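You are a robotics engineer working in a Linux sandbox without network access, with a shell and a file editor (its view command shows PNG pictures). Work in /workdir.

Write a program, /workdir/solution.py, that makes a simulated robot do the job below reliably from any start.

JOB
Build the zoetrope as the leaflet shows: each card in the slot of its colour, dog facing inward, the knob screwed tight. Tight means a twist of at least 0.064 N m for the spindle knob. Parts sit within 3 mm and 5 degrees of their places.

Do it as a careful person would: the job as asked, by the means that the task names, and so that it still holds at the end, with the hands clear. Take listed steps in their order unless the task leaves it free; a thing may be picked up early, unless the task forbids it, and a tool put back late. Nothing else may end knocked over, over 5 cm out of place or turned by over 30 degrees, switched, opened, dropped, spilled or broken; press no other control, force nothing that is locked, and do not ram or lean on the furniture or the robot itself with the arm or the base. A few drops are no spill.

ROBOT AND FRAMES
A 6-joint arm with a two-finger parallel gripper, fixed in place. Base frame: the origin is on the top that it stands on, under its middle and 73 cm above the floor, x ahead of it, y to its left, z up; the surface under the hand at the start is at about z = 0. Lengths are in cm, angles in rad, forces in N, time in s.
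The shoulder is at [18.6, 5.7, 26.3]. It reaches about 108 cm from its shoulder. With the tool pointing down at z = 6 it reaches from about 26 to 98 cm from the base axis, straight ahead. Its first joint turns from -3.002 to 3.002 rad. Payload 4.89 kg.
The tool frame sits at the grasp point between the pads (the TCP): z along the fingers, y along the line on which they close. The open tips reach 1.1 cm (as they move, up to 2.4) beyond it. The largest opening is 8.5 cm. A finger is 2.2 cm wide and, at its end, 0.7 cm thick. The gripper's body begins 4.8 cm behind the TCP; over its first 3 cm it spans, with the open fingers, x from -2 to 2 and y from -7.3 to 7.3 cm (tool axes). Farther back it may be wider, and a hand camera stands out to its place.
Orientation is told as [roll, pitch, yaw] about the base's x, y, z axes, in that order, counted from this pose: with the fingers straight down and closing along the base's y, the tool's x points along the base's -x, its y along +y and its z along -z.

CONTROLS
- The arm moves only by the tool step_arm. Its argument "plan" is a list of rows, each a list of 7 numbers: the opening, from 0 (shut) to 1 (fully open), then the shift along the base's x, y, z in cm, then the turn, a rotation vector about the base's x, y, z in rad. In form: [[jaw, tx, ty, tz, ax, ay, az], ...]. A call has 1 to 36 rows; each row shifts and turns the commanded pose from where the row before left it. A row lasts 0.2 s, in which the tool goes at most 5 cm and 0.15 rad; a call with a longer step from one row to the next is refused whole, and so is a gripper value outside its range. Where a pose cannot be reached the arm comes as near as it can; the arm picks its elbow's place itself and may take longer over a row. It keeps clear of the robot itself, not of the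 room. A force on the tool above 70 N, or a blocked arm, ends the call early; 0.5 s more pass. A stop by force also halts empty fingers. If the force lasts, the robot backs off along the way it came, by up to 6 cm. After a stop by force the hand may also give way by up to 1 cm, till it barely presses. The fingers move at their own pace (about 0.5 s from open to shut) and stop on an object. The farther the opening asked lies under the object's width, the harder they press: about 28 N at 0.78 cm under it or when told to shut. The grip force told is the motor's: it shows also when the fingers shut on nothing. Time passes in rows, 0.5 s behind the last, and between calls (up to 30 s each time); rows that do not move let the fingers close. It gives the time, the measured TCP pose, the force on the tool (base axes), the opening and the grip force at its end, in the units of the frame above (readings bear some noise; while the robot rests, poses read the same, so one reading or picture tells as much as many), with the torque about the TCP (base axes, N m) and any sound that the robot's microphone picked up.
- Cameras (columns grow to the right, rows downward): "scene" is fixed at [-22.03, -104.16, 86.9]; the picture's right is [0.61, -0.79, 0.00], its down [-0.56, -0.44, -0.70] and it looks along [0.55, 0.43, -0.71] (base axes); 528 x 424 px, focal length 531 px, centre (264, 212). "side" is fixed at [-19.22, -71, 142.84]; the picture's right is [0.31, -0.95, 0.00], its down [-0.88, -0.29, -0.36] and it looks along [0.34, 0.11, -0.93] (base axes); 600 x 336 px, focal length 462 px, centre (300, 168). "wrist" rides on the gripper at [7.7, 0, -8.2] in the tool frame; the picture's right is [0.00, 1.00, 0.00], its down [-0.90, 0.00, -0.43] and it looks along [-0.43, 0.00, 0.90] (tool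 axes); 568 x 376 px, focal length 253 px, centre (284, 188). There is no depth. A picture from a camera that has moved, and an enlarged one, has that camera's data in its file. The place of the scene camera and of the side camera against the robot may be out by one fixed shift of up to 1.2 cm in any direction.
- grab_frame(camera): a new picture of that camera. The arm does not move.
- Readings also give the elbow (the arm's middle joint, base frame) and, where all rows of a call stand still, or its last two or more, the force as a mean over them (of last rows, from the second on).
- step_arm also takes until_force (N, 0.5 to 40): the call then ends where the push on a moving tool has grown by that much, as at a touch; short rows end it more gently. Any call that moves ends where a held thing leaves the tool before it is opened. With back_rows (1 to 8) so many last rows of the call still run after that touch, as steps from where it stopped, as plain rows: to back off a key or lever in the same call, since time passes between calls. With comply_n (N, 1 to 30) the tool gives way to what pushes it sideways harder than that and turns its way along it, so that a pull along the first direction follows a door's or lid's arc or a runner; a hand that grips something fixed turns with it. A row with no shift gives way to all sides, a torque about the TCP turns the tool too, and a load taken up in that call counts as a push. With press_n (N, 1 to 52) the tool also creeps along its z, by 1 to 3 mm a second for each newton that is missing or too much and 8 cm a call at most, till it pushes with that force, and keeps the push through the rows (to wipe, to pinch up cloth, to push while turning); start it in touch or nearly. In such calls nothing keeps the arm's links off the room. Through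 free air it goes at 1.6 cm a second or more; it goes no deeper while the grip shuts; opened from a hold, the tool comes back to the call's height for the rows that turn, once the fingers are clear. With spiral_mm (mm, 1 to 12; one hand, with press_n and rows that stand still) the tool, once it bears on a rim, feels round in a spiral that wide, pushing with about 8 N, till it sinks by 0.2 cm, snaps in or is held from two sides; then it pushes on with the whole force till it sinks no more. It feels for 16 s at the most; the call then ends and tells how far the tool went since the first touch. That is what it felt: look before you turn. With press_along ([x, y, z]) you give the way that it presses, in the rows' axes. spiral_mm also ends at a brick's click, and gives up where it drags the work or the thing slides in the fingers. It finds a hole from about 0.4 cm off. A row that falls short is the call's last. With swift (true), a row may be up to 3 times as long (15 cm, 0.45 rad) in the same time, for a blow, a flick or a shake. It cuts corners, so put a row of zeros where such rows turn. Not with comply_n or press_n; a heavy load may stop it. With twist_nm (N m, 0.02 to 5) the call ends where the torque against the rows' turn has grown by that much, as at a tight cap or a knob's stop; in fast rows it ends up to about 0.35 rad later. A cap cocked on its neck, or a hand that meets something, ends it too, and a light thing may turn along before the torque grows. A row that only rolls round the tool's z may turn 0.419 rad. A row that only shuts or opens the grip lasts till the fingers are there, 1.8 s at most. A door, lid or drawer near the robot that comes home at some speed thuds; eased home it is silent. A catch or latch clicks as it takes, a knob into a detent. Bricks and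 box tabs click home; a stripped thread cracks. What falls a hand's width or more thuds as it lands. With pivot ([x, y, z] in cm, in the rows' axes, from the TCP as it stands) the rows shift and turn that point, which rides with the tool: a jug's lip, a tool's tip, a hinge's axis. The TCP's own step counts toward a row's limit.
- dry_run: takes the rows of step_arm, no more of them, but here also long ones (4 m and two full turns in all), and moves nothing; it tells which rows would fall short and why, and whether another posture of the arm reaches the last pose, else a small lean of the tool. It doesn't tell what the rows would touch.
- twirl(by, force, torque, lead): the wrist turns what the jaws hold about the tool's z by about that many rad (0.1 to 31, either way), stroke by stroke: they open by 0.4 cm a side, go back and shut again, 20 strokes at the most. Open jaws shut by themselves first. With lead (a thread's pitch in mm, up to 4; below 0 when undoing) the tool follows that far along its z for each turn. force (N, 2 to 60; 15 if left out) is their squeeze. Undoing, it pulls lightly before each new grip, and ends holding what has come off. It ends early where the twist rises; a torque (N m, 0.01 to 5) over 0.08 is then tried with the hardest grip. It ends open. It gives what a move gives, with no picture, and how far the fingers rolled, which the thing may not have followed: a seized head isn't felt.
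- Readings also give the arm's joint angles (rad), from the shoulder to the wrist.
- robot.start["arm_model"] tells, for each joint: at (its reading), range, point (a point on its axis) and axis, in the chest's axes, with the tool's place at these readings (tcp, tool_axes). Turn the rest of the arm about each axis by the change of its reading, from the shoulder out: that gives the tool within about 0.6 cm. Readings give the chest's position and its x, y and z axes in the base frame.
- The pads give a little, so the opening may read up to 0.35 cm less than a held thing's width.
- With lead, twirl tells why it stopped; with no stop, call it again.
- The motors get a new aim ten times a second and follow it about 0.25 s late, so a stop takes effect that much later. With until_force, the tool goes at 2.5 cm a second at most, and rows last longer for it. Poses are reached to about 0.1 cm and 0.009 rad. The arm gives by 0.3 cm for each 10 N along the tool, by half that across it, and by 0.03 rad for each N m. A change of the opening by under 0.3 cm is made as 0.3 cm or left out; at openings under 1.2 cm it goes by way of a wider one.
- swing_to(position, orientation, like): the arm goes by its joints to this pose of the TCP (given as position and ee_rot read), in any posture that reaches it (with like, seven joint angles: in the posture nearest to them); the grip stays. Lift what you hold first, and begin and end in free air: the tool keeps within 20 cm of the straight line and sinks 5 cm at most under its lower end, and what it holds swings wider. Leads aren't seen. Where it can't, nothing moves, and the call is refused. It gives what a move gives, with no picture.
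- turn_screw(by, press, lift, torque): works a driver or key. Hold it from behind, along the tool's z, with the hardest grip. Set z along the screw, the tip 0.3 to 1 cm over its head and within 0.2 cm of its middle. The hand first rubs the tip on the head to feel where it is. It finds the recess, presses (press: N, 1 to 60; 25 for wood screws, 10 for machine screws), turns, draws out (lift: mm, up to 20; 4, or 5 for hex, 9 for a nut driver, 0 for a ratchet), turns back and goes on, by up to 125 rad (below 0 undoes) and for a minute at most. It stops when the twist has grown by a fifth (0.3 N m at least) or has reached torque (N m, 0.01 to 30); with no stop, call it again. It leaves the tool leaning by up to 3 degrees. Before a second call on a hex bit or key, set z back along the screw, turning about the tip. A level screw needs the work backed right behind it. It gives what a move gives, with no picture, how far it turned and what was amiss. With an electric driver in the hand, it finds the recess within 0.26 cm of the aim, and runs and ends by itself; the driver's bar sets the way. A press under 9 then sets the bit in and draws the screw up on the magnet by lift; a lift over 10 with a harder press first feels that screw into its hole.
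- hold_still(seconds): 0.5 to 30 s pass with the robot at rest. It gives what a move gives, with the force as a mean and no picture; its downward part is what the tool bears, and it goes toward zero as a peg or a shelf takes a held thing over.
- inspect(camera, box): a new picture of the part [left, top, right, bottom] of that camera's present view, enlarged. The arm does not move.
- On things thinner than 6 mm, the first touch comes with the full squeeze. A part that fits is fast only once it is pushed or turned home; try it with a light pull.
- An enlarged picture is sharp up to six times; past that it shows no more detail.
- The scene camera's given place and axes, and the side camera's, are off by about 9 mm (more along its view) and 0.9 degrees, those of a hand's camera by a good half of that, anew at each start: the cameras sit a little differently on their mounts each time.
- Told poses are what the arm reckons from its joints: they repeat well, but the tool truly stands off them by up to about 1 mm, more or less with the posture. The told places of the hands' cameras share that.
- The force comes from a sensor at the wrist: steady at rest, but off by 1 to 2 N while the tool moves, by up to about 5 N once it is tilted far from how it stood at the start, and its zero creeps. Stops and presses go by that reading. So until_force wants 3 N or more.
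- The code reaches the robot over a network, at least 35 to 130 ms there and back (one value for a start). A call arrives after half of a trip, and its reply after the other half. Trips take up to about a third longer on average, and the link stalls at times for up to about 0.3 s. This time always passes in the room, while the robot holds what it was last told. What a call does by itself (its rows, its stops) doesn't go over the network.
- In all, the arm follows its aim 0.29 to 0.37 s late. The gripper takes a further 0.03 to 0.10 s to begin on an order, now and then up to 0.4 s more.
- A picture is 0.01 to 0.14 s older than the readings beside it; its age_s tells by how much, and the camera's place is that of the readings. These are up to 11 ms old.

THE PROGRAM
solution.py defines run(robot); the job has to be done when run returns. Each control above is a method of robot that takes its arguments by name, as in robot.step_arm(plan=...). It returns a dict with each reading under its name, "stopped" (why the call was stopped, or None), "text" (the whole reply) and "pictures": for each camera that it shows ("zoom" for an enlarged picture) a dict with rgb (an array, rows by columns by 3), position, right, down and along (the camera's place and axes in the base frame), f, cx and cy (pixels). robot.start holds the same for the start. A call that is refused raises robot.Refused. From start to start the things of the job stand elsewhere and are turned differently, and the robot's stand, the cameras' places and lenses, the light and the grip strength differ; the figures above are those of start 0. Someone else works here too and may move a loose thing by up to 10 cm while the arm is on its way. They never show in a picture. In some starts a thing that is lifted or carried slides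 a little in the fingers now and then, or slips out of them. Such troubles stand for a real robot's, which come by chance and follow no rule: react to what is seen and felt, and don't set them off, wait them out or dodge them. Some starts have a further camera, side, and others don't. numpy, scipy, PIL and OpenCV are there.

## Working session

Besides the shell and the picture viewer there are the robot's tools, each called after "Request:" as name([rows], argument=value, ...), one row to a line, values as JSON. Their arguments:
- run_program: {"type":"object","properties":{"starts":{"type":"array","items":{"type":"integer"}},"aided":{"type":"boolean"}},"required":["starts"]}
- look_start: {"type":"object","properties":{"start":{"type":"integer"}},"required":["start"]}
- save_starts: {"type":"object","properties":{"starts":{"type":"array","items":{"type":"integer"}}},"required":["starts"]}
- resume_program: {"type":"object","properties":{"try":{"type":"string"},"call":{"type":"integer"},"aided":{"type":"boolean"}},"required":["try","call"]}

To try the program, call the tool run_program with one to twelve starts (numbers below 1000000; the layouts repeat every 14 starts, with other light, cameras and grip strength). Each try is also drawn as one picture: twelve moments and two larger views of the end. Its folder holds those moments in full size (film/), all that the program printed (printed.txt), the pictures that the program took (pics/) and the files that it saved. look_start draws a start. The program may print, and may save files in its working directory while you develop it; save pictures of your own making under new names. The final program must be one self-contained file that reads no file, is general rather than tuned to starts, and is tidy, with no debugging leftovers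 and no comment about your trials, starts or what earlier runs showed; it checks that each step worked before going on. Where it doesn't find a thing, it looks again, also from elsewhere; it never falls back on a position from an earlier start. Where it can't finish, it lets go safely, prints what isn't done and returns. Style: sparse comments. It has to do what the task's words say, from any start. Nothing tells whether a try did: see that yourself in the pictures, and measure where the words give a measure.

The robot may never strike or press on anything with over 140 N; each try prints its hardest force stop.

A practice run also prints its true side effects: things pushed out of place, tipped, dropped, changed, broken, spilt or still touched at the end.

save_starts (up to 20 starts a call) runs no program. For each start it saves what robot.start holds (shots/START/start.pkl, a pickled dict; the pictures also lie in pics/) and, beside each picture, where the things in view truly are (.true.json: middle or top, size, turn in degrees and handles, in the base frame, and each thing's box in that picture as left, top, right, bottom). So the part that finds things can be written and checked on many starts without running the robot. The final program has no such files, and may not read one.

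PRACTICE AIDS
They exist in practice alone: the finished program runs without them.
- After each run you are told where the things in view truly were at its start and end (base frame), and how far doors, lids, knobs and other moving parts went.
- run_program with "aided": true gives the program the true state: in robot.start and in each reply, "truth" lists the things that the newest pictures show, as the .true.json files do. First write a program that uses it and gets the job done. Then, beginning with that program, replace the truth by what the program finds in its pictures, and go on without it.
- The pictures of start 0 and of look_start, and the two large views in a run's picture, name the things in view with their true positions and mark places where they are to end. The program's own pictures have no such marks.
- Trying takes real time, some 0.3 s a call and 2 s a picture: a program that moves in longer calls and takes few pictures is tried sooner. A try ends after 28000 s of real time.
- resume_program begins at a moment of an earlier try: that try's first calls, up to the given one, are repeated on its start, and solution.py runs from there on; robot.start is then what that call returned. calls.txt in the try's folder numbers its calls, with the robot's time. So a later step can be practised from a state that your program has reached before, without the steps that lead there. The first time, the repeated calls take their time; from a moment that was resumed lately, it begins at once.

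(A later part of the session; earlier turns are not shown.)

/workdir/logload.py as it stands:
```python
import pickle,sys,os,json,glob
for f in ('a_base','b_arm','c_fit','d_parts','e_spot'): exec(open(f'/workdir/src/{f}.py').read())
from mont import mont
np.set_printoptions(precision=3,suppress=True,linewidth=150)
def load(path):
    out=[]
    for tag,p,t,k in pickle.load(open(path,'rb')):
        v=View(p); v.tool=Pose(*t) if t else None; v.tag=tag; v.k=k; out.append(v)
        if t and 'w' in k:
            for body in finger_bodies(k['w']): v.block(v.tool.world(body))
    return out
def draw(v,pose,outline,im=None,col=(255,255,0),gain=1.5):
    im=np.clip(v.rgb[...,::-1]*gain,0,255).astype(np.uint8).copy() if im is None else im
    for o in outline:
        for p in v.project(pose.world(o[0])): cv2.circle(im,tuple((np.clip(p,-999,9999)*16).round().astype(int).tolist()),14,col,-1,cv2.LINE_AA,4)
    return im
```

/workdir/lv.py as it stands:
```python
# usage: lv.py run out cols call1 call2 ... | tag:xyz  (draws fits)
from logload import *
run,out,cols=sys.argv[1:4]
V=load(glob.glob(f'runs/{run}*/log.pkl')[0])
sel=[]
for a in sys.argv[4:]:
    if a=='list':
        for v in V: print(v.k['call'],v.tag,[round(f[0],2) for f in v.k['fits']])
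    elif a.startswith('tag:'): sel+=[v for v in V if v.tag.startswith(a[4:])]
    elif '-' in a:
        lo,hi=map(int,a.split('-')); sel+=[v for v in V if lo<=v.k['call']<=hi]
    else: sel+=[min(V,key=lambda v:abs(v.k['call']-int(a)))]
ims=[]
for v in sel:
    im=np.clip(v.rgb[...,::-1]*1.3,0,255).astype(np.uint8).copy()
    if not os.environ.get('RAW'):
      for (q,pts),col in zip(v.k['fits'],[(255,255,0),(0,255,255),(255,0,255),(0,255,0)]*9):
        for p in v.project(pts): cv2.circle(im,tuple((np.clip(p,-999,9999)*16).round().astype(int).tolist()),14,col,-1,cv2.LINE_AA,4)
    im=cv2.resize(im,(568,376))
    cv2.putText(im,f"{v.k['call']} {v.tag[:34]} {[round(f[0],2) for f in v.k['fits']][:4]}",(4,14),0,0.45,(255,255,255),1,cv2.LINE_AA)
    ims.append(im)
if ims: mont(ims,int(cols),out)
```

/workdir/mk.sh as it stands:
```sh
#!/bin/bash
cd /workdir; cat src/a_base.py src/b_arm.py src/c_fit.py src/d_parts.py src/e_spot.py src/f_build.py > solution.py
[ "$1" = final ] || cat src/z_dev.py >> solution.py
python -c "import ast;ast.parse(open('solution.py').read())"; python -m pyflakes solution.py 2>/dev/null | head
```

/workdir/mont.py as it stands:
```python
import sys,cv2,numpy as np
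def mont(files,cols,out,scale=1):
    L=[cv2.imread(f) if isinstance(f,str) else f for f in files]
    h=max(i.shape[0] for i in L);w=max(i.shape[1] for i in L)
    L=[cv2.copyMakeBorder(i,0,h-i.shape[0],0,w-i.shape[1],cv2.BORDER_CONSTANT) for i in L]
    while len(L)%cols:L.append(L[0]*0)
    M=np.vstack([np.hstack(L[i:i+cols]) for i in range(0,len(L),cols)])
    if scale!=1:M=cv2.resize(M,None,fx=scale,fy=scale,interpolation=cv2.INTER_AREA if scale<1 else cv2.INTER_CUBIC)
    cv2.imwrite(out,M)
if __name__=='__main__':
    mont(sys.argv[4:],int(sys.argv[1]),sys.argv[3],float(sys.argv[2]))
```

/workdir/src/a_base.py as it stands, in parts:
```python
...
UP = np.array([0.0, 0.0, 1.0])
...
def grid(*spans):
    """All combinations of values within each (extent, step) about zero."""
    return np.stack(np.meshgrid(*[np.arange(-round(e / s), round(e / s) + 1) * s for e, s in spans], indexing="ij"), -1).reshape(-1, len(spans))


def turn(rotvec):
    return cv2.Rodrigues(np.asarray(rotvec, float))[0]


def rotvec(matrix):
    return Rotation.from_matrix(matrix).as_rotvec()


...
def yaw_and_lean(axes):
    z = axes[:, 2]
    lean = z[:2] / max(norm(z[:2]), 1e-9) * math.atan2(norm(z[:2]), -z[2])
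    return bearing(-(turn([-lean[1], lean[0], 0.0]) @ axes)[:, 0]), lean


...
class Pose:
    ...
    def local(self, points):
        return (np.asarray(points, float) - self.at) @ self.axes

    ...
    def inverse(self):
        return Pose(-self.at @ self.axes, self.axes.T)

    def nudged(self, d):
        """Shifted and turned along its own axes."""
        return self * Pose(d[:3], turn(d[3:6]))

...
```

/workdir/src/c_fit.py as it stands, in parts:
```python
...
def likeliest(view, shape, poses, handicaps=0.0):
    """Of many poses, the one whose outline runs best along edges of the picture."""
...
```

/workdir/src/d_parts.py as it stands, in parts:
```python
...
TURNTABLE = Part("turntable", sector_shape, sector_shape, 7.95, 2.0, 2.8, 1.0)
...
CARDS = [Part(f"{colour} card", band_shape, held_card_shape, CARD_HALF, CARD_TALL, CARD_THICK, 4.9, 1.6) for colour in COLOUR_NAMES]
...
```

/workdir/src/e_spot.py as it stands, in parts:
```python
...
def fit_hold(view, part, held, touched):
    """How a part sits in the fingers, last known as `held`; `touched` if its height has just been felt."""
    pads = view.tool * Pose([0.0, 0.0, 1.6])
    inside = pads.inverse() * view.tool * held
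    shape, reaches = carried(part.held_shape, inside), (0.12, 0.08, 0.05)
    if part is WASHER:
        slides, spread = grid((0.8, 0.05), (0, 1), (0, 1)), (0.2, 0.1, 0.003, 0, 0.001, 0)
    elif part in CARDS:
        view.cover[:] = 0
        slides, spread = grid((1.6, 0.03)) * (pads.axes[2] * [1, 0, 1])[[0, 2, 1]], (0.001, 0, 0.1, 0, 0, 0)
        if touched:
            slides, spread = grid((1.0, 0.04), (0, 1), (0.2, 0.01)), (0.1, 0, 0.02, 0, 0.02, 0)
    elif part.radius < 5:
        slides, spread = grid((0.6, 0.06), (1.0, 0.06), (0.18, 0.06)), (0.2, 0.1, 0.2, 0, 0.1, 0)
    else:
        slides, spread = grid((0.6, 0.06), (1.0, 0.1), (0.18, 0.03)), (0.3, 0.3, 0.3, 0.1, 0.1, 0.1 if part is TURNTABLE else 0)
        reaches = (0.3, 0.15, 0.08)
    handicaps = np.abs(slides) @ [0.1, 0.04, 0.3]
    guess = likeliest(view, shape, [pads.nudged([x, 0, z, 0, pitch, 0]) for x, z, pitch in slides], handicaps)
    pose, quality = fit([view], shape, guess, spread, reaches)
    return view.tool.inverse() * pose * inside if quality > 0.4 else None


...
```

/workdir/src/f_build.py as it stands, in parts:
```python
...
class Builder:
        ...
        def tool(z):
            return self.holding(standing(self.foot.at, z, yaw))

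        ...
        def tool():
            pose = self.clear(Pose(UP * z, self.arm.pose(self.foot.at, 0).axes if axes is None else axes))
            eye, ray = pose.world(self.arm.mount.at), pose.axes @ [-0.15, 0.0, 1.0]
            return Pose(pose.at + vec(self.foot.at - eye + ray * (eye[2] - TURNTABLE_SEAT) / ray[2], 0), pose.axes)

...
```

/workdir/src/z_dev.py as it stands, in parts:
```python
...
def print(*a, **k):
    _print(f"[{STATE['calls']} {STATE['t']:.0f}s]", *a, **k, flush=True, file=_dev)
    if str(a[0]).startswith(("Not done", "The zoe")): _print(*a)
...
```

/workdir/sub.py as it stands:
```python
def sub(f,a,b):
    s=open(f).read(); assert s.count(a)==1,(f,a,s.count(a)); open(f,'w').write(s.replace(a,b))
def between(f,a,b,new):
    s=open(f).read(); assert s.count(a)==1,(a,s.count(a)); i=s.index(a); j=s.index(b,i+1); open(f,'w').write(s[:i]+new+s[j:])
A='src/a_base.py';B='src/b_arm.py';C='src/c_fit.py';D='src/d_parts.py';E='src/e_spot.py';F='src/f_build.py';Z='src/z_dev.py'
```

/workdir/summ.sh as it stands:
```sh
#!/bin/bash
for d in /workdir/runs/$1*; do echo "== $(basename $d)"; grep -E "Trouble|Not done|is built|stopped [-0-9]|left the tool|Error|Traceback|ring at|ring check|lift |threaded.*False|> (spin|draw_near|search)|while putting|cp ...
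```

```bash
cd /workdir; p(){ awk -v a=$2 -v b=$3 '{n=substr($1,2)+0; if(n>=a&&n<=b)print}' runs/$1/printed.txt | cut -c1-150; }; p 018_start0 140 212; echo; p 018_start1 105 175 | head -40;  p 018_start0 1 75 | grep -v "  fit"
```

```text
[140 172s]      lower 4.3 True 4.21 [ 0.3 -0.1  0.5]
[141 175s]    ! ['stopped in row 11: the force on the tool changed by as much as was ask'] [29.64, -63.4, 5.86] F [0.4, 0.6, 1.1] w 2.52
[141 175s]      lower 3.3 False 3.79 [0.4 0.6 1.1]
[146 180s]      fit foot_shape [ 29.59 -63.48   0.  ] q=0.83
[147 180s]      fit washer_shape [ 29.63 -63.46   3.8 ] q=0.78
[147 180s]    threaded washer True
[147 180s]  > thread turntable 4.1
[153 183s]    located turntable [ 37.6  -93.07   0.  ] 99
[166 183s]    grip (array([ 37.03, -92.48,   3.58]), -2.56, array([ 0.25, -0.26]))
[169 191s]      fit sector_shape [ 37.45 -93.05   0.02] q=1.00
[169 191s]  > take turntable [ 37.45 -93.05   0.02] [ 36.88 -92.45   3.58]
[173 199s]    ! ['stopped in row 4: the held thing left the tool; the commanded pose is '] [36.9, -92.48, 5.58] F [-0.1, -0.1, 0.2] w 0.0
[173 199s] Trouble with the turntable: it slipped out of the fingers
[173 199s]  > recover
[179 209s]      fit foot_shape [ 29.63 -63.46   0.  ] q=0.88
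[180 209s]      fit sector_shape [ 29.09 -64.33   4.1 ] q=0.11
[182 214s]      fit foot_shape [ 29.56 -63.52   0.  ] q=1.00
[183 214s]      fit sector_shape [ 28.51 -63.27   4.1 ] q=0.06
[183 214s]    threaded turntable False
[183 214s]  > thread turntable 4.1
[189 219s]    located turntable [ 37.2  -93.07   0.  ] 102
[202 219s]    grip (array([ 36.63, -92.47,   3.58]), -2.56, array([ 0.25, -0.26]))
[205 227s]      fit sector_shape [ 37.41 -93.1    0.02] q=1.00
[205 227s]  > take turntable [ 37.41 -93.1    0.02] [ 36.84 -92.51   3.58]

[109 136s]    located turntable [ 43.46 -89.81   0.  ] -30
[118 136s]    grip (array([ 43.05, -89.43,   3.54]), -2.56, array([ 0.18, -0.16]))
[121 143s]      fit sector_shape [ 43.79 -89.9    0.02] q=1.00
[121 143s]  > take turntable [ 43.79 -89.9    0.02] [ 43.38 -89.53   3.54]
[135 164s]      fit <lambda> [ 29.6  -48.42  11.29] q=0.32
[135 164s] Trouble with the turntable: the turntable is not to be made out in the fingers
[135 164s]  > recover
[142 185s]    ! ['stopped in row 22: the force on the tool changed by as much as was ask'] [43.49, -89.61, 3.83] F [0.2, 0.3, 0.4] w 2.55
[142 185s]      lower -0.28 False 0.28 [0.2 0.3 0.4]
[147 194s]      fit foot_shape [ 29.43 -48.19   0.  ] q=0.96
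[148 194s]      fit sector_shape [ 30.37 -48.45   4.1 ] q=0.08
[150 198s]      fit foot_shape [ 29.44 -48.22   0.  ] q=1.00
[151 198s]      fit sector_shape [ 29.58 -47.32   4.1 ] q=0.10
[151 198s]    threaded turntable False
[151 198s]  > thread turntable 4.1
[157 203s]    located turntable [ 43.86 -89.81   0.  ] -21
[167 203s]    grip (array([ 43.57, -89.33,   3.54]), -2.85, array([ 0.13, -0.2 ]))
[170 210s]      fit sector_shape [ 43.89 -89.91   0.02] q=1.00
[170 210s]  > take turntable [ 43.89 -89.91   0.02] [ 43.6  -89.43   3.54]
[1 1s]  > refind_foot 34.0
[8 8s] Trouble with the foot: the foot has moved
[8 8s]  > recover
[11 13s]  > refind_foot
[30 40s]    calibrated [ 29.6  -63.47   0.  ] [ 7.77  0.32 -9.12]
[30 40s]  > survey
[45 54s]  > thread collar 2.0
[48 60s]    located collar [ 43.06 -60.98   0.  ] 0
[49 60s]    grip (array([ 43.06, -60.98,   2.66]), -0.28, array([0., 0.]))
[69 75s]    located collar [ 17.57 -33.97   0.  ] 0
[70 75s]    grip (array([ 17.57, -33.97,   2.66]), 0.0, array([0., 0.]))
[73 80s]  > take collar [ 17.6  -33.78   0.  ] [ 17.6  -33.78   2.66]
```

```bash
cd /workdir; python - <<'EOF'
from logload import *
for r,c in (('018_start1',135),('018_start1',181),('018_start0',219),('018_start5',149)):
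    V=load(f'runs/{r}/log.pkl'); v=min(V,key=lambda v:abs(v.k['call']-c))
    t=[t for t in v.k['truth'] if 'turnt' in t['name']][0]; print(t,v.tool.local(t['centre']),yaw_and_lean(v.tool.axes),v.k['w'])
    if 'held' in v.k: print(Pose(*v.k['held0']).at,np.degrees(rotvec(Pose(*v.k['held']).axes@Pose(*v.k['held0']).axes.T)))
EOF
python lv.py 018_start1 /tmp/a.png 3 121 135 181
```

```text
{'name': 'slotted turntable', 'centre': [29.6, -48.3, 10.9], 'size': [15.8, 15.8, 2.8], 'yaw': -113.0, 'tilt': 0, 'foot_top_z': [9.4, 12.4]} [-0.113 -0.015  2.413] (2.349847609873018, array([ 0.174, -0.167])) 2.55
{'name': 'slotted turntable', 'centre': [29.3, -48.2, 11.1], 'size': [15.8, 15.8, 2.8], 'yaw': -97.0, 'tilt': 0, 'foot_top_z': [9.7, 12.5]} [-0.038 -0.009  2.165] (2.3453844164582303, array([ 0.168, -0.179])) 2.75
[-0.313  0.     3.531] [0.2   0.084 0.096]
{'name': 'slotted turntable', 'centre': [29.6, -63.5, 11.1], 'size': [15.8, 15.8, 2.8], 'yaw': 8.0, 'tilt': 0, 'foot_top_z': [9.6, 12.6]} [-0.037 -0.039  2.373] (2.304711361162995, array([ 0.239, -0.259])) 2.73
[-0.53   0.     3.633] [-0.021 -0.268 -0.47 ]
{'name': 'slotted turntable', 'centre': [16.1, -54.9, 11.1], 'size': [15.8, 15.8, 2.8], 'yaw': -38.0, 'tilt': 0, 'foot_top_z': [9.7, 12.5]} [ 0.169 -0.026  2.266] (2.086, array([ 0.119, -0.21 ])) 2.6
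[-0.264 -0.     3.579] [-0.557  0.185 -0.058]
```

View /tmp/a.png

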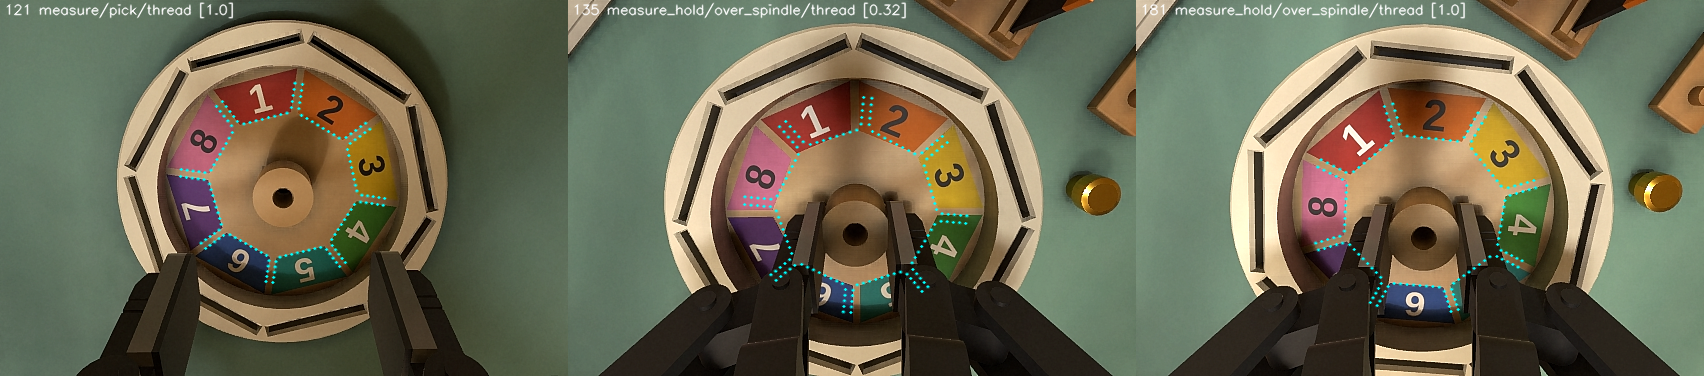

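```bash
cd /workdir; python - <<'EOF'
from sub import *
sub(E,'''    pads = view.tool * Pose([0.0, 0.0, 1.6])
    inside = pads.inverse() * view.tool * held
''','''    pads, pose = view.tool * Pose([0.0, 0.0, 1.6]), view.tool * held
    if part is TURNTABLE:
        pose = likeliest(view, part.shape, [pose.nudged([0, 0, z, 0, 0, a]) for z, a in grid((0.9, 0.15), (0.34, 0.02))])
    inside = pads.inverse() * pose
''')
sub(E,'if quality > 0.4 else None','if quality > (0.3 if part in CARDS else 0.4) else None')
EOF
./mk.sh; python - <<'EOF'
from logload import *
V=load(f'runs/018_start1/log.pkl'); v=min(V,key=lambda v:abs(v.k['call']-135))
held=Pose([-0.3,0,3.5],v.tool.axes.T@turn(UP*math.radians(-30+np.degrees(0))))
print(fit_hold(v,TURNTABLE,held,False).at)
EOF
```

```text
[-0.428 -0.013  3.808]
```

Request:
run_program(starts=[6,7,8,9,10,11,12,13], aided=true)

```text
start 6: the program ran to its end; ended at 332 s after 243 calls; force stops 0; side effects: none; picture: runs/019_start6/film.png
truly, at the start (base frame, cm): zoetrope foot middle [31.0, -61.8, 4.1], turned -16.0 degrees; picture card middle [25.0, -40.2, 5.5], turned -106.0 degrees; picture card middle [34.5, -76.5, 5.5], turned -93.0 degrees; picture card middle [32.1, -33.9, 5.5], turned -106.0 degrees; picture card middle [39.0, -84.8, 5.5], turned -93.0 degrees; picture card middle [27.3, -32.5, 5.5], turned -106.0 degrees; picture card middle [39.5, -76.8, 5.5], turned -93.0 degrees; picture card middle [34.0, -84.5, 5.5], turned -93.0 degrees; picture card middle [29.8, -41.6, 5.5], turned -106.0 degrees; slotted turntable middle [16.8, -96.1, 1.4], turned 114.0 degrees; rim ring middle [45.2, -24.8, 0.7], turned -87.0 degrees; bearing collar middle [16.2, -57.8, 0.9], turned -48.0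 degrees; nylon washer middle [15.9, -73.8, 2.3], turned 96.0 degrees; nylon washer middle [16.4, -79.4, 2.3], turned 96.0 degrees; spindle knob middle [11.2, -50.8, 1.2], turned 149.0 degrees; card rack middle [28.6, -37.1, 1.5], turned -106.0 degrees
truly, at the end (base frame, cm): zoetrope foot middle [31.0, -61.8, 4.1], turned -16.0 degrees; picture card middle [25.0, -40.2, 5.5], turned -106.0 degrees; picture card middle [34.5, -76.5, 5.5], turned -93.0 degrees; picture card middle [32.1, -33.9, 5.5], turned -106.0 degrees; picture card middle [39.0, -84.8, 5.5], turned -93.0 degrees; picture card middle [27.3, -32.5, 5.5], turned -106.0 degrees; picture card middle [39.5, -76.8, 5.5], turned -93.0 degrees; picture card middle [34.0, -84.5, 5.5], turned -93.0 degrees; picture card middle [29.8, -41.6, 5.5], turned -106.0 degrees; slotted turntable middle [16.8, -96.1, 1.4], turned 114.0 degrees; rim ring middle [45.2, -24.8, 0.7], turned -87.0 degrees; bearing collar middle [31.0, -61.8, 2.9], turned -35.0 degrees; nylon washer middle [15.9, -73.8, 2.3], turned 95.0 degrees; nylon washer middle [16.5, -79.3, 2.3], turned 96.0 degrees; spindle knob middle [11.2, -50.8, 1.2], turned 149.0 degrees; leaflet middle [54.2, -69.8, 13.3], turned -86.0 degrees
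Not done: the first washer, the turntable, the second washer, the knob, the red card, the orange card, the yellow card, the green card, the teal card, the blue card, the purple card, the pink card, the ring

start 7: the program ran to its end; ended at 1007 s after 687 calls; force stops 0; side effects: none; picture: runs/019_start7/film.png
truly, at the start (base frame, cm): zoetrope foot middle [57.0, -30.3, 4.1], turned 54.0 degrees; picture card middle [54.7, -13.7, 5.5], turned -46.0 degrees; picture card middle [76.4, -33.3, 5.5], turned -43.0 degrees; picture card middle [52.7, -4.5, 5.5], turned -46.0 degrees; picture card middle [85.6, -35.1, 5.5], turned -43.0 degrees; picture card middle [49.2, -8.0, 5.5], turned -46.0 degrees; picture card middle [79.8, -29.6, 5.5], turned -43.0 degrees; picture card middle [82.2, -38.7, 5.5], turned -43.0 degrees; picture card middle [58.3, -10.2, 5.5], turned -46.0 degrees; slotted turntable middle [92.6, -53.9, 1.4], turned -22.0 degrees; rim ring middle [43.9, 16.7, 0.7], turned 167.0 degrees; bearing collar middle [47.7, -15.3, 0.9], turned -8.0 degrees; nylon washer middle [64.9, -39.7, 2.3], turned 116.0 degrees; nylon washer middle [67.4, -44.7, 2.3], turned 116.0 degrees; spindle knob middle [32.6, -14.2, 1.2], turned 13.0 degrees; card rack middle [53.7, -9.1, 1.5], turned -46.0 degrees
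truly, at the end (base frame, cm): zoetrope foot middle [57.0, -30.2, 4.1], turned 51.0 degrees; picture card middle [60.5, -24.5, 8.6], turned -31.0 degrees; picture card middle [63.6, -28.6, 8.6], turned -76.0 degrees; picture card middle [62.8, -33.8, 8.6], turned -121.0 degrees; picture card middle [58.7, -36.8, 8.6], turned -166.0 degrees; picture card middle [53.5, -36.1, 8.6], turned 149.0 degrees; picture card middle [50.3, -32.0, 8.6], turned 104.0 degrees; picture card middle [51.1, -26.7, 8.6], turned 59.0 degrees; picture card middle [55.4, -23.6, 8.6], turned 14.0 degrees; slotted turntable middle [57.0, -30.3, 5.5], turned -31.0 degrees; rim ring middle [56.9, -30.3, 12.3], turned 109.0 degrees; bearing collar middle [57.0, -30.2, 2.9], turned -81.0 degrees; nylon washer middle [57.0, -30.2, 3.9], turned -65.0 degrees; nylon washer middle [57.0, -30.3, 7.0], turned 91.0 degrees; spindle knob middle [57.0, -30.2, 8.5], turned 167.0 degrees; peg block middle [66.1, -42.2, 1.3], turned -64.0 degrees
The zoetrope is built.

start 8: the program ran to its end; ended at 1097 s after 813 calls; force stops 0; side effects: none; picture: runs/019_start8/film.png
truly, at the start (base frame, cm): zoetrope foot middle [11.7, -62.2, 4.1], turned -109.0 degrees; picture card middle [29.5, -45.3, 5.5], turned -92.0 degrees; picture card middle [32.4, -73.0, 5.5], turned -122.0 degrees; picture card middle [34.8, -37.5, 5.5], turned -92.0 degrees; picture card middle [32.4, -82.4, 5.5], turned -122.0 degrees; picture card middle [29.8, -37.3, 5.5], turned -92.0 degrees; picture card middle [36.6, -75.6, 5.5], turned -122.0 degrees; picture card middle [28.2, -79.8, 5.5], turned -122.0 degrees; picture card middle [34.5, -45.5, 5.5], turned -92.0 degrees; slotted turntable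 middle [22.8, -99.3, 1.4], turned -124.0 degrees; rim ring middle [36.5, -19.7, 0.7], turned 9.0 degrees; bearing collar middle [3.8, -41.8, 0.9], turned 28.0 degrees; nylon washer middle [11.7, -77.7, 2.3], turned 85.0 degrees; nylon washer middle [11.2, -83.3, 2.3], turned 85.0 degrees; spindle knob middle [23.5, -61.1, 1.2], turned 88.0 degrees; card rack middle [32.1, -41.4, 1.5], turned -92.0 degrees
truly, at the end (base frame, cm): zoetrope foot middle [11.7, -62.2, 4.1], turned -113.0 degrees; picture card middle [16.7, -66.8, 8.6], turned -132.0 degrees; picture card middle [12.0, -69.0, 8.6], turned -177.0 degrees; picture card middle [7.1, -67.3, 8.6], turned 138.0 degrees; picture card middle [4.9, -62.5, 8.6], turned 93.0 degrees; picture card middle [6.6, -57.6, 8.6], turned 48.0 degrees; picture card middle [11.4, -55.4, 8.6], turned 3.0 degrees; picture card middle [16.3, -57.2, 8.6], turned -42.0 degrees; picture card middle [18.4, -61.9, 8.6], turned -87.0 degrees; slotted turntable middle [11.7, -62.2, 5.5], turned -132.0 degrees; rim ring middle [11.7, -62.1, 12.3], turned -43.0 degrees; bearing collar middle [11.7, -62.2, 2.9], turned -34.0 degrees; nylon washer middle [11.7, -62.2, 7.0], turned 83.0 degrees; nylon washer middle [11.7, -62.2, 3.9], turned 81.0 degrees; spindle knob middle [11.7, -62.2, 8.5], turned -59.0 degrees; peg block middle [11.5, -80.5, 1.3], turned -95.0 degrees
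The zoetrope is built.

start 9: the program ran to its end; ended at 24 s after 29 calls; force stops 0; side effects: none; picture: runs/019_start9/film.png
truly, at the start (base frame, cm): zoetrope foot middle [18.7, -50.2, 4.1], turned 157.0 degrees; picture card middle [24.3, -33.6, 5.5], turned -91.0 degrees; picture card middle [33.0, -65.3, 5.5], turned -92.0 degrees; picture card middle [29.4, -25.8, 5.5], turned -91.0 degrees; picture card middle [37.8, -73.4, 5.5], turned -92.0 degrees; picture card middle [24.4, -25.6, 5.5], turned -91.0 degrees; picture card middle [38.0, -65.4, 5.5], turned -92.0 degrees; picture card middle [32.8, -73.3, 5.5], turned -92.0 degrees; picture card middle [29.3, -33.8, 5.5], turned -91.0 degrees; slotted turntable middle [10.5, -91.0, 1.4], turned 47.0 degrees; rim ring middle [10.8, -29.1, 0.7], turned 3.0 degrees; bearing collar middle [21.5, -64.3, 0.9], turned 163.0 degrees; nylon washer middle [13.4, -62.7, 2.3], turned 95.0 degrees; nylon washer middle [13.9, -68.2, 2.3], turned 95.0 degrees; spindle knob middle [37.4, -24.8, 1.2], turned -60.0 degrees; peg block middle [13.6, -65.4, 1.3], turned -85.0 degrees
truly, at the end (base frame, cm): zoetrope foot middle [18.7, -50.2, 4.1], turned 157.0 degrees; picture card middle [24.3, -33.6, 5.5], turned -91.0 degrees; picture card middle [33.0, -65.3, 5.5], turned -92.0 degrees; picture card middle [29.4, -25.8, 5.5], turned -91.0 degrees; picture card middle [37.8, -73.4, 5.5], turned -92.0 degrees; picture card middle [24.4, -25.6, 5.5], turned -91.0 degrees; picture card middle [38.0, -65.4, 5.5], turned -92.0 degrees; picture card middle [32.8, -73.3, 5.5], turned -92.0 degrees; picture card middle [29.3, -33.8, 5.5], turned -91.0 degrees; slotted turntable middle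 [10.5, -91.0, 1.4], turned 47.0 degrees; rim ring middle [10.8, -29.1, 0.7], turned 3.0 degrees; bearing collar middle [21.5, -64.3, 0.9], turned 163.0 degrees; nylon washer middle [13.4, -62.7, 2.3], turned 95.0 degrees; nylon washer middle [13.9, -68.2, 2.3], turned 95.0 degrees; spindle knob middle [37.4, -24.8, 1.2], turned -60.0 degrees
Not done: the foot, the collar, the first washer, the turntable, the second washer, the knob, the red card, the orange card, the yellow card, the green card, the teal card, the blue card, the purple card, the pink card, the ring

start 10: the program ran to its end; ended at 1095 s after 732 calls; force stops 0; side effects: none; picture: runs/019_start10/film.png
truly, at the start (base frame, cm): zoetrope foot middle [35.8, -44.2, 4.1], turned 175.0 degrees; picture card middle [29.5, -31.7, 5.5], turned -90.0 degrees; picture card middle [34.8, -62.1, 5.5], turned -120.0 degrees; picture card middle [34.5, -23.8, 5.5], turned -90.0 degrees; picture card middle [35.2, -71.5, 5.5], turned -120.0 degrees; picture card middle [29.5, -23.7, 5.5], turned -90.0 degrees; picture card middle [39.2, -64.6, 5.5], turned -120.0 degrees; picture card middle [30.9, -69.0, 5.5], turned -120.0 degrees; picture card middle [34.5, -31.8, 5.5], turned -90.0 degrees; slotted turntable middle [36.6, -88.9, 1.4], turned 113.0 degrees; rim ring middle [48.6, -16.9, 0.7], turned 87.0 degrees; bearing collar middle [23.2, -27.0, 0.9], turned 13.0 degrees; nylon washer middle [21.0, -62.8, 2.3], turned 92.0 degrees; nylon washer middle [21.2, -68.4, 2.3], turned 92.0 degrees; spindle knob middle [19.3, -47.2, 1.2], turned -45.0 degrees; peg block middle [21.1, -65.6, 1.3], turned -88.0 degrees
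truly, at the end (base frame, cm): zoetrope foot middle [35.8, -44.2, 4.1], turned 171.0 degrees; picture card middle [29.6, -47.0, 8.6], turned 115.0 degrees; picture card middle [29.4, -41.8, 8.6], turned 70.0 degrees; picture card middle [32.9, -38.0, 8.6], turned 25.0 degrees; picture card middle [38.1, -37.8, 8.6], turned -20.0 degrees; picture card middle [41.9, -41.4, 8.6], turned -65.0 degrees; picture card middle [42.2, -46.5, 8.6], turned -110.0 degrees; picture card middle [38.6, -50.4, 8.6], turned -155.0 degrees; picture card middle [33.5, -50.6, 8.6], turned 160.0 degrees; slotted turntable middle [35.8, -44.2, 5.5], turned 115.0 degrees; rim ring middle [35.7, -44.1, 12.3], turned 46.0 degrees; bearing collar middle [35.8, -44.2, 2.9], turned -103.0 degrees; nylon washer middle [35.8, -44.2, 3.9], turned 104.0 degrees; nylon washer middle [35.8, -44.2, 7.0], turned 82.0 degrees; spindle knob middle [35.8, -44.2, 8.5], turned 133.0 degrees; leaflet middle [56.3, -49.1, 13.3], turned -86.0 degrees
The zoetrope is built.

start 11: the program ran to its end; ended at 21 s after 33 calls; force stops 0; side effects: none; picture: runs/019_start11/film.png
truly, at the start (base frame, cm): zoetrope foot middle [16.3, -49.6, 4.1], turned 99.0 degrees; picture card middle [37.2, -47.6, 5.5], turned -94.0 degrees; picture card middle [36.4, -69.8, 5.5], turned -97.0 degrees; picture card middle [42.7, -39.9, 5.5], turned -94.0 degrees; picture card middle [40.5, -78.4, 5.5], turned -97.0 degrees; picture card middle [37.7, -39.6, 5.5], turned -94.0 degrees; picture card middle [41.4, -70.4, 5.5], turned -97.0 degrees; picture card middle [35.5, -77.8, 5.5], turned -97.0 degrees; picture card middle [42.2, -47.9, 5.5], turned -94.0 degrees; slotted turntable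 middle [20.8, -98.5, 1.4], turned -175.0 degrees; rim ring middle [51.6, -21.9, 0.7], turned -132.0 degrees; bearing collar middle [23.2, -64.0, 0.9], turned -110.0 degrees; nylon washer middle [10.5, -72.1, 2.3], turned 85.0 degrees; nylon washer middle [10.0, -77.7, 2.3], turned 85.0 degrees; spindle knob middle [27.5, -37.4, 1.2], turned -151.0 degrees; peg block middle [10.2, -74.9, 1.3], turned -95.0 degrees
truly, at the end (base frame, cm): zoetrope foot middle [16.3, -49.6, 4.1], turned 99.0 degrees; picture card middle [37.2, -47.6, 5.5], turned -94.0 degrees; picture card middle [36.4, -69.8, 5.5], turned -97.0 degrees; picture card middle [42.7, -39.9, 5.5], turned -94.0 degrees; picture card middle [40.5, -78.4, 5.5], turned -97.0 degrees; picture card middle [37.7, -39.6, 5.5], turned -94.0 degrees; picture card middle [41.4, -70.4, 5.5], turned -97.0 degrees; picture card middle [35.5, -77.8, 5.5], turned -97.0 degrees; picture card middle [42.2, -47.9, 5.5], turned -94.0 degrees; slotted turntable middle [20.8, -98.5, 1.4], turned -175.0 degrees; rim ring middle [51.6, -21.9, 0.7], turned -132.0 degrees; bearing collar middle [23.2, -64.0, 0.9], turned -110.0 degrees; nylon washer middle [10.5, -72.1, 2.3], turned 85.0 degrees; nylon washer middle [10.0, -77.7, 2.3], turned 85.0 degrees; spindle knob middle [27.5, -37.4, 1.2], turned -151.0 degrees; peg block middle [10.2, -74.9, 1.3], turned -95.0 degrees
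Not done: the foot, the collar, the first washer, the turntable, the second washer, the knob, the red card, the orange card, the yellow card, the green card, the teal card, the blue card, the purple card, the pink card, the ring

start 12: the program ran to its end; ended at 987 s after 868 calls; force stops 0; side effects: none; picture: runs/019_start12/film.png
truly, at the start (base frame, cm): zoetrope foot middle [50.8, -31.4, 4.1], turned -49.0 degrees; picture card middle [44.1, -14.5, 5.5], turned -14.0 degrees; picture card middle [67.8, -25.0, 5.5], turned -50.0 degrees; picture card middle [37.6, -7.7, 5.5], turned -14.0 degrees; picture card middle [76.8, -27.8, 5.5], turned -50.0 degrees; picture card middle [36.3, -12.5, 5.5], turned -14.0 degrees; picture card middle [71.7, -21.7, 5.5], turned -50.0 degrees; picture card middle [73.0, -31.1, 5.5], turned -50.0 degrees; picture card middle [45.3, -9.7, 5.5], turned -14.0 degrees; slotted turntable middle [94.5, -46.1, 1.4], turned 64.0 degrees; rim ring middle [25.9, 7.9, 0.7], turned -79.0 degrees; bearing collar middle [34.9, -26.9, 0.9], turned -1.0 degrees; nylon washer middle [65.4, -38.7, 2.3], turned 127.0 degrees; nylon washer middle [68.8, -43.1, 2.3], turned 127.0 degrees; spindle knob middle [50.9, -5.3, 1.2], turned 123.0 degrees; peg block middle [67.1, -40.9, 1.3], turned -53.0 degrees
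truly, at the end (base frame, cm): zoetrope foot middle [50.8, -31.4, 4.1], turned -51.0 degrees; picture card middle [44.6, -28.6, 8.6], turned 66.0 degrees; picture card middle [48.3, -25.0, 8.6], turned 21.0 degrees; picture card middle [53.5, -25.1, 8.6], turned -24.0 degrees; picture card middle [57.2, -29.0, 8.6], turned -69.0 degrees; picture card middle [57.0, -34.1, 8.6], turned -114.0 degrees; picture card middle [53.3, -37.7, 8.6], turned -159.0 degrees; picture card middle [48.1, -37.6, 8.6], turned 156.0 degrees; picture card middle [44.4, -33.8, 8.6], turned 111.0 degrees; slotted turntable middle [50.8, -31.4, 5.5], turned 66.0 degrees; rim ring middle [25.9, 7.9, 0.7], turned -79.0 degrees; nylon washer middle [50.8, -31.4, 7.0], turned 123.0 degrees; spindle knob middle [50.8, -31.4, 8.5], turned -35.0 degrees; peg block middle [67.1, -40.9, 1.3], turned -53.0 degrees; card rack middle [72.4, -26.4, 1.5], turned -50.0 degrees; card rack middle [40.8, -11.1, 1.5], turned -14.0 degrees
Not done: the ring

start 13: the program ran to its end; ended at 324 s after 245 calls; force stops 0; side effects: none; picture: runs/019_start13/film.png
truly, at the start (base frame, cm): zoetrope foot middle [64.4, -28.7, 4.1], turned -179.0 degrees; picture card middle [59.7, -10.0, 5.5], turned -50.0 degrees; picture card middle [80.8, -33.6, 5.5], turned -51.0 degrees; picture card middle [58.4, -0.6, 5.5], turned -50.0 degrees; picture card middle [89.7, -36.7, 5.5], turned -51.0 degrees; picture card middle [54.6, -3.8, 5.5], turned -50.0 degrees; picture card middle [84.7, -30.5, 5.5], turned -51.0 degrees; picture card middle [85.8, -39.8, 5.5], turned -51.0 degrees; picture card middle [63.5, -6.8, 5.5], turned -50.0 degrees; slotted turntable middle [96.4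, -51.4, 1.4], turned -137.0 degrees; rim ring middle [44.0, 10.4, 0.7], turned -41.0 degrees; bearing collar middle [57.5, -18.8, 0.9], turned -140.0 degrees; nylon washer middle [71.3, -44.1, 2.3], turned 105.0 degrees; nylon washer middle [72.7, -49.5, 2.3], turned 105.0 degrees; spindle knob middle [74.1, -17.4, 1.2], turned 41.0 degrees; card rack middle [59.1, -5.3, 1.5], turned -50.0 degrees
truly, at the end (base frame, cm): zoetrope foot middle [64.4, -28.8, 4.1], turned -179.0 degrees; picture card middle [59.7, -10.0, 5.5], turned -50.0 degrees; picture card middle [80.8, -33.6, 5.5], turned -51.0 degrees; picture card middle [58.4, -0.6, 5.5], turned -50.0 degrees; picture card middle [89.7, -36.7, 5.5], turned -51.0 degrees; picture card middle [54.6, -3.8, 5.5], turned -50.0 degrees; picture card middle [84.7, -30.5, 5.5], turned -51.0 degrees; picture card middle [85.8, -39.8, 5.5], turned -51.0 degrees; picture card middle [63.5, -6.8, 5.5], turned -50.0 degrees; slotted turntable middle [96.4, -51.4, 1.4], turned -137.0 degrees; rim ring middle [44.0, 10.4, 0.7], turned -41.0 degrees; bearing collar middle [64.4, -28.8, 2.9], turned -106.0 degrees; nylon washer middle [71.3, -44.1, 2.3], turned 104.0 degrees; nylon washer middle [72.8, -49.6, 2.3], turned 105.0 degrees; spindle knob middle [74.1, -17.4, 1.2], turned 41.0 degrees; peg block middle [72.0, -46.8, 1.3], turned -75.0 degrees
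Not done: the first washer, the turntable, the second washer, the knob, the red card, the orange card, the yellow card, the green card, the teal card, the blue card, the purple card, the pink card, the ring
```

```bash
cd /workdir; ./summ.sh 019 130
```

```text
== 019_start10
[130 174s]    ! ['stopped in row 5: the held thing left the tool; the commanded pose is '] [36.46, -88.84, 14.37] F [-0.9, 0.1, 0.
[130 174s] Trouble with the turntable: it slipped out of the fingers
[138 184s]    NOTE after turntable | slotted turntable [36.7, -89.0, 1.4] 0
[144 191s]    threaded turntable False
[314 518s] twists [0.09, 0.11, 0.11, 0.11, 0.22, 0.22]
[355 574s]   the red card stopped 0.9 cm above its seat
[442 698s]    ! ['stopped in row 5: the held thing left the tool; the commanded pose is '] [34.58, -23.79, 18.91] F [-0.8, 0.5, 0.
[442 698s] Trouble with the yellow card: it slipped out of the fingers
[725 1088s] ring at 11.43519194024547
[731 1094s]    ring check [-0.08  0.12  0.01] [-1.6  0.5] 0.7132352941176471
[731 1094s] The zoetrope is built.
[732 1095s] cpu 13
== 019_start11
[6 3s] Trouble with the foot: the arm did not get to [ 27.5 -54.2  34. ] (out of reach)
[14 8s] Trouble with the foot: the arm did not get to [ 27.5 -54.2  26. ] (out of reach)
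[22 13s] Trouble with the foot: the arm did not get to [ 27.5 -54.2  26. ] (out of reach)
[30 18s] Trouble with the foot: the arm did not get to [ 27.5 -54.2  26. ] (out of reach)
[33 21s] Not done: the foot, the collar, the first washer, the turntable, the second washer, the knob, the red card, the orange ca
[33 21s] cpu 0
== 019_start12
[325 481s] twists [0.07, 0.09, 0.11, 0.11, 0.09, 0.11, 0.2, 0.24]
[711 932s] Trouble with the ring: the ring is out of reach
[717 942s]    ring check [-0.13  0.15 -0.32] [-0.3  2.2] 0.12686567164179105
[761 947s] Trouble with the ring: the ring is out of reach
[767 956s]    ring check [-0.14  0.19 -0.32] [-0.9  0.1] 0.13432835820895522
[811 962s] Trouble with the ring: the ring is out of reach
[817 971s]    ring check [-0.11  0.15 -0.16] [-1.6  0.3] 0.12030075187969924
[861 976s] Trouble with the ring: the ring is out of reach
[867 986s]    ring check [-0.12  0.17 -0.3 ] [-0.1  2.4] 0.12686567164179105
[867 986s] Not done: the ring
[868 987s] cpu 11
== 019_start13
[99 122s] Trouble with the first washer: the washer is not to be made out in the fingers
[113 145s]    NOTE after washer | nylon washer [71.2, -44.1, 2.3] 0
[113 145s]    NOTE after washer | nylon washer [72.7, -49.5, 2.3] 0
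[119 152s]    threaded washer False
[140 178s] Trouble with the first washer: the washer is not to be made out in the fingers
[152 200s]    NOTE after washer | nylon washer [71.2, -44.1, 2.3] 0
[152 200s]    NOTE after washer | nylon washer [72.8, -49.5, 2.3] 0
[158 206s]    threaded washer False
[180 232s] Trouble with the first washer: the washer is not to be made out in the fingers
[194 256s]    NOTE after washer | nylon washer [71.3, -44.0, 2.3] 0
[194 256s]    NOTE after washer | nylon washer [72.8, -49.5, 2.3] 0
[200 262s]    threaded washer False
[222 290s] Trouble with the first washer: the washer is not to be made out in the fingers
[238 316s]    NOTE after washer | nylon washer [71.3, -44.1, 2.3] 0
[238 316s]    NOTE after washer | nylon washer [72.8, -49.6, 2.3] 0
[244 323s]    threaded washer False
[244 323s] Not done: the first washer, the turntable, the second washer, the knob, the red card, the orange card, the yellow card,
[245 324s] cpu 4
== 019_start6
[94 122s] Trouble with the first washer: the washer is not to be made out in the fingers
[107 144s]    NOTE after washer | nylon washer [15.9, -73.8, 2.3] 0
[107 144s]    NOTE after washer | nylon washer [16.4, -79.4, 2.3] 0
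[113 151s]    threaded washer False
[135 179s] Trouble with the first washer: the washer is not to be made out in the fingers
[152 207s]    NOTE after washer | nylon washer [15.9, -73.8, 2.3] 0
[152 207s]    NOTE after washer | nylon washer [16.4, -79.4, 2.3] 0
[158 213s]    threaded washer False
[179 240s] Trouble with the first washer: the washer is not to be made out in the fingers
[191 261s]    NOTE after washer | nylon washer [15.9, -73.8, 2.3] 0
[191 261s]    NOTE after washer | nylon washer [16.4, -79.4, 2.3] 0
[197 268s]    threaded washer False
[219 296s] Trouble with the first washer: the washer is not to be made out in the fingers
[236 323s]    NOTE after washer | nylon washer [15.9, -73.8, 2.3] 0
[236 323s]    NOTE after washer | nylon washer [16.5, -79.3, 2.3] 0
[242 330s]    threaded washer False
[242 330s] Not done: the first washer, the turntable, the second washer, the knob, the red card, the orange card, the yellow card,
[243 332s] cpu 4
== 019_start7
[300 474s] twists [0.09, 0.1, 0.09, 0.08, 0.11, 0.11, 0.12, 0.24, 0.24]
[523 773s]  > spin 5
[680 1001s] ring at 11.43912375590529
[686 1006s]    ring check [-0.05 -0.04 -0.09] [-0.2 -0.2] 0.6901408450704225
[686 1006s] The zoetrope is built.
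[687 1007s] cpu 11
== 019_start8
[61 72s] Trouble with the collar: the jaws shut to 0.0 cm, which is not the collar
[71 85s]    threaded collar False
[153 165s] Trouble with the first washer: the washer is not to be made out in the fingers
[169 189s]    NOTE after washer | nylon washer [11.7, -77.8, 2.3] 0
[169 189s]    NOTE after washer | nylon washer [11.2, -83.3, 2.3] 0
[175 196s]    threaded washer False
[307 336s]   the washer stopped 1.2 cm above its seat
[432 593s] twists [0.1, 0.1, 0.13, 0.11, 0.12, 0.23, 0.22]
[806 1090s] ring at 11.447710707355235
[812 1096s]    ring check [-0.01  0.13 -0.11] [-0.   0.4] 0.7007299270072993
[812 1096s] The zoetrope is built.
[813 1097s] cpu 12
== 019_start9
[5 3s] Trouble with the foot: the arm did not get to [ 27.5 -54.2  34. ] (out of reach)
[12 8s] Trouble with the foot: the arm did not get to [ 27.5 -54.2  26. ] (out of reach)
[19 14s] Trouble with the foot: the arm did not get to [ 27.5 -54.2  26. ] (out of reach)
[26 20s] Trouble with the foot: the arm did not get to [ 27.5 -54.2  26. ] (out of reach)
[29 24s] Not done: the foot, the collar, the first washer, the turntable, the second washer, the knob, the red card, the orange ca
[29 24s] cpu 0
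```

```bash
cd /workdir; head -12 runs/019_start9/calls.txt | cut -c1-400; head -8 runs/019_start9/dev.txt | cut -c1-250; python - <<'EOF'
import pickle,numpy as np
for s in range(14):
    st=pickle.load(open(f'shots/{s}/start.pkl','rb')); print(s,st['position'],st['ee_rot'],st['joint angles'])
EOF
python lv.py 019_start6 /tmp/a.png 3 94 135;python lv.py 019_start13 /tmp/b.png 3 99 140; python lv.py 019_start8 /tmp/c.png 3 153 307;  python mont.py 1 0.8 /tmp/d.png /tmp/a.png /tmp/b.png /tmp/c.png
```

```text
1 1.4 s step_arm
2 1.7 s dry_run
3 1.8 s dry_run
4 1.9 s dry_run
5 2.9 s step_arm
6 4.3 s step_arm
7 5.8 s step_arm
8 7.2 s step_arm
9 7.3 s dry_run
10 7.4 s dry_run
11 7.5 s dry_run
12 8.5 s step_arm
[1 1s]  > refind_foot 34.0
[5 3s]    ! ['out of reach, approached as far as the arm can: row 1 (row 1: the arm '] [-18.19, -75.25, 33.97] F [-0.3, 0.4, -0.2] w 8.51
[5 3s] Trouble with the foot: the arm did not get to [ 27.5 -54.2  34. ] (out of reach)
[5 3s]  > recover
[8 7s]  > refind_foot
[12 8s]    ! ['out of reach, approached as far as the arm can: row 1 (row 1: the arm '] [-17.94, -75.14, 36.48] F [-0.6, -0.1, -0.1] w 8.51
[12 8s] Trouble with the foot: the arm did not get to [ 27.5 -54.2  26. ] (out of reach)
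[12 8s]  > recover
0 [39.59, -41.7, 27.15] [-0.002, 0.0, 0.002] [-1.147, 0.154, 0.0, 1.864, 2.019, 1.571, -1.147]
1 [43.36, -21.09, 33.54] [-0.002, 0.0, 0.0] [-0.831, -0.166, 0.0, 2.007, 1.841, 1.573, -0.831]
2 [30.39, -53.37, 33.06] [0.002, 0.0, 0.0] [-1.372, 0.222, 0.0, 1.62, 1.841, 1.571, -1.374]
3 [21.12, -37.73, 28.58] [-0.002, 0.0, -0.001] [-1.525, -0.183, 0.0, 2.155, 1.976, 1.571, -1.525]
4 [50.13, -33.53, 29.78] [0.0, 0.0, 0.0] [-0.894, 0.171, 0.0, 1.772, 1.943, 1.571, -0.894]
5 [24.14, -40.97, 29.25] [-0.002, 0.0, 0.0] [-1.457, -0.08, 0.0, 2.049, 1.97, 1.571, -1.457]
6 [38.96, -44.29, 33.43] [0.0, 0.0, 0.002] [-1.176, 0.138, 0.0, 1.71, 1.85, 1.571, -1.178]
7 [42.03, -31.04, 31.97] [0.002, 0.0, 0.001] [-0.997, -0.033, 0.0, 1.932, 1.895, 1.571, -0.998]
8 [24.44, -52.77, 33.79] [0.0, 0.0, 0.0] [-1.477, 0.152, 0.0, 1.684, 1.836, 1.571, -1.477]
9 [-18.3, -75.39, 26.56] [0.0, 0.0, 0.001] [-2.053, 0.763, 0.0, 0.969, 1.73, 1.571, -2.054]
10 [1.05, -46.69, 34.0] [-0.002, 0.0, 0.0] [-1.967, -0.066, 0.0, 1.909, 1.845, 1.571, -1.965]
11 [-20.11, -74.99, 23.82] [-0.002, 0.002, 0.002] [-2.075, 0.782, 0.0, 1.007, 1.791, 1.573, -2.077]
12 [42.01, -43.87, 34.13] [-0.002, 0.0, 0.0] [-1.122, 0.169, 0.0, 1.655, 1.826, 1.571, -1.122]
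13 [42.8, -21.1, 29.62] [-0.002, 0.004, 0.005] [-0.84, -0.145, 0.0, 2.094, 1.951, 1.574, -0.845]
```

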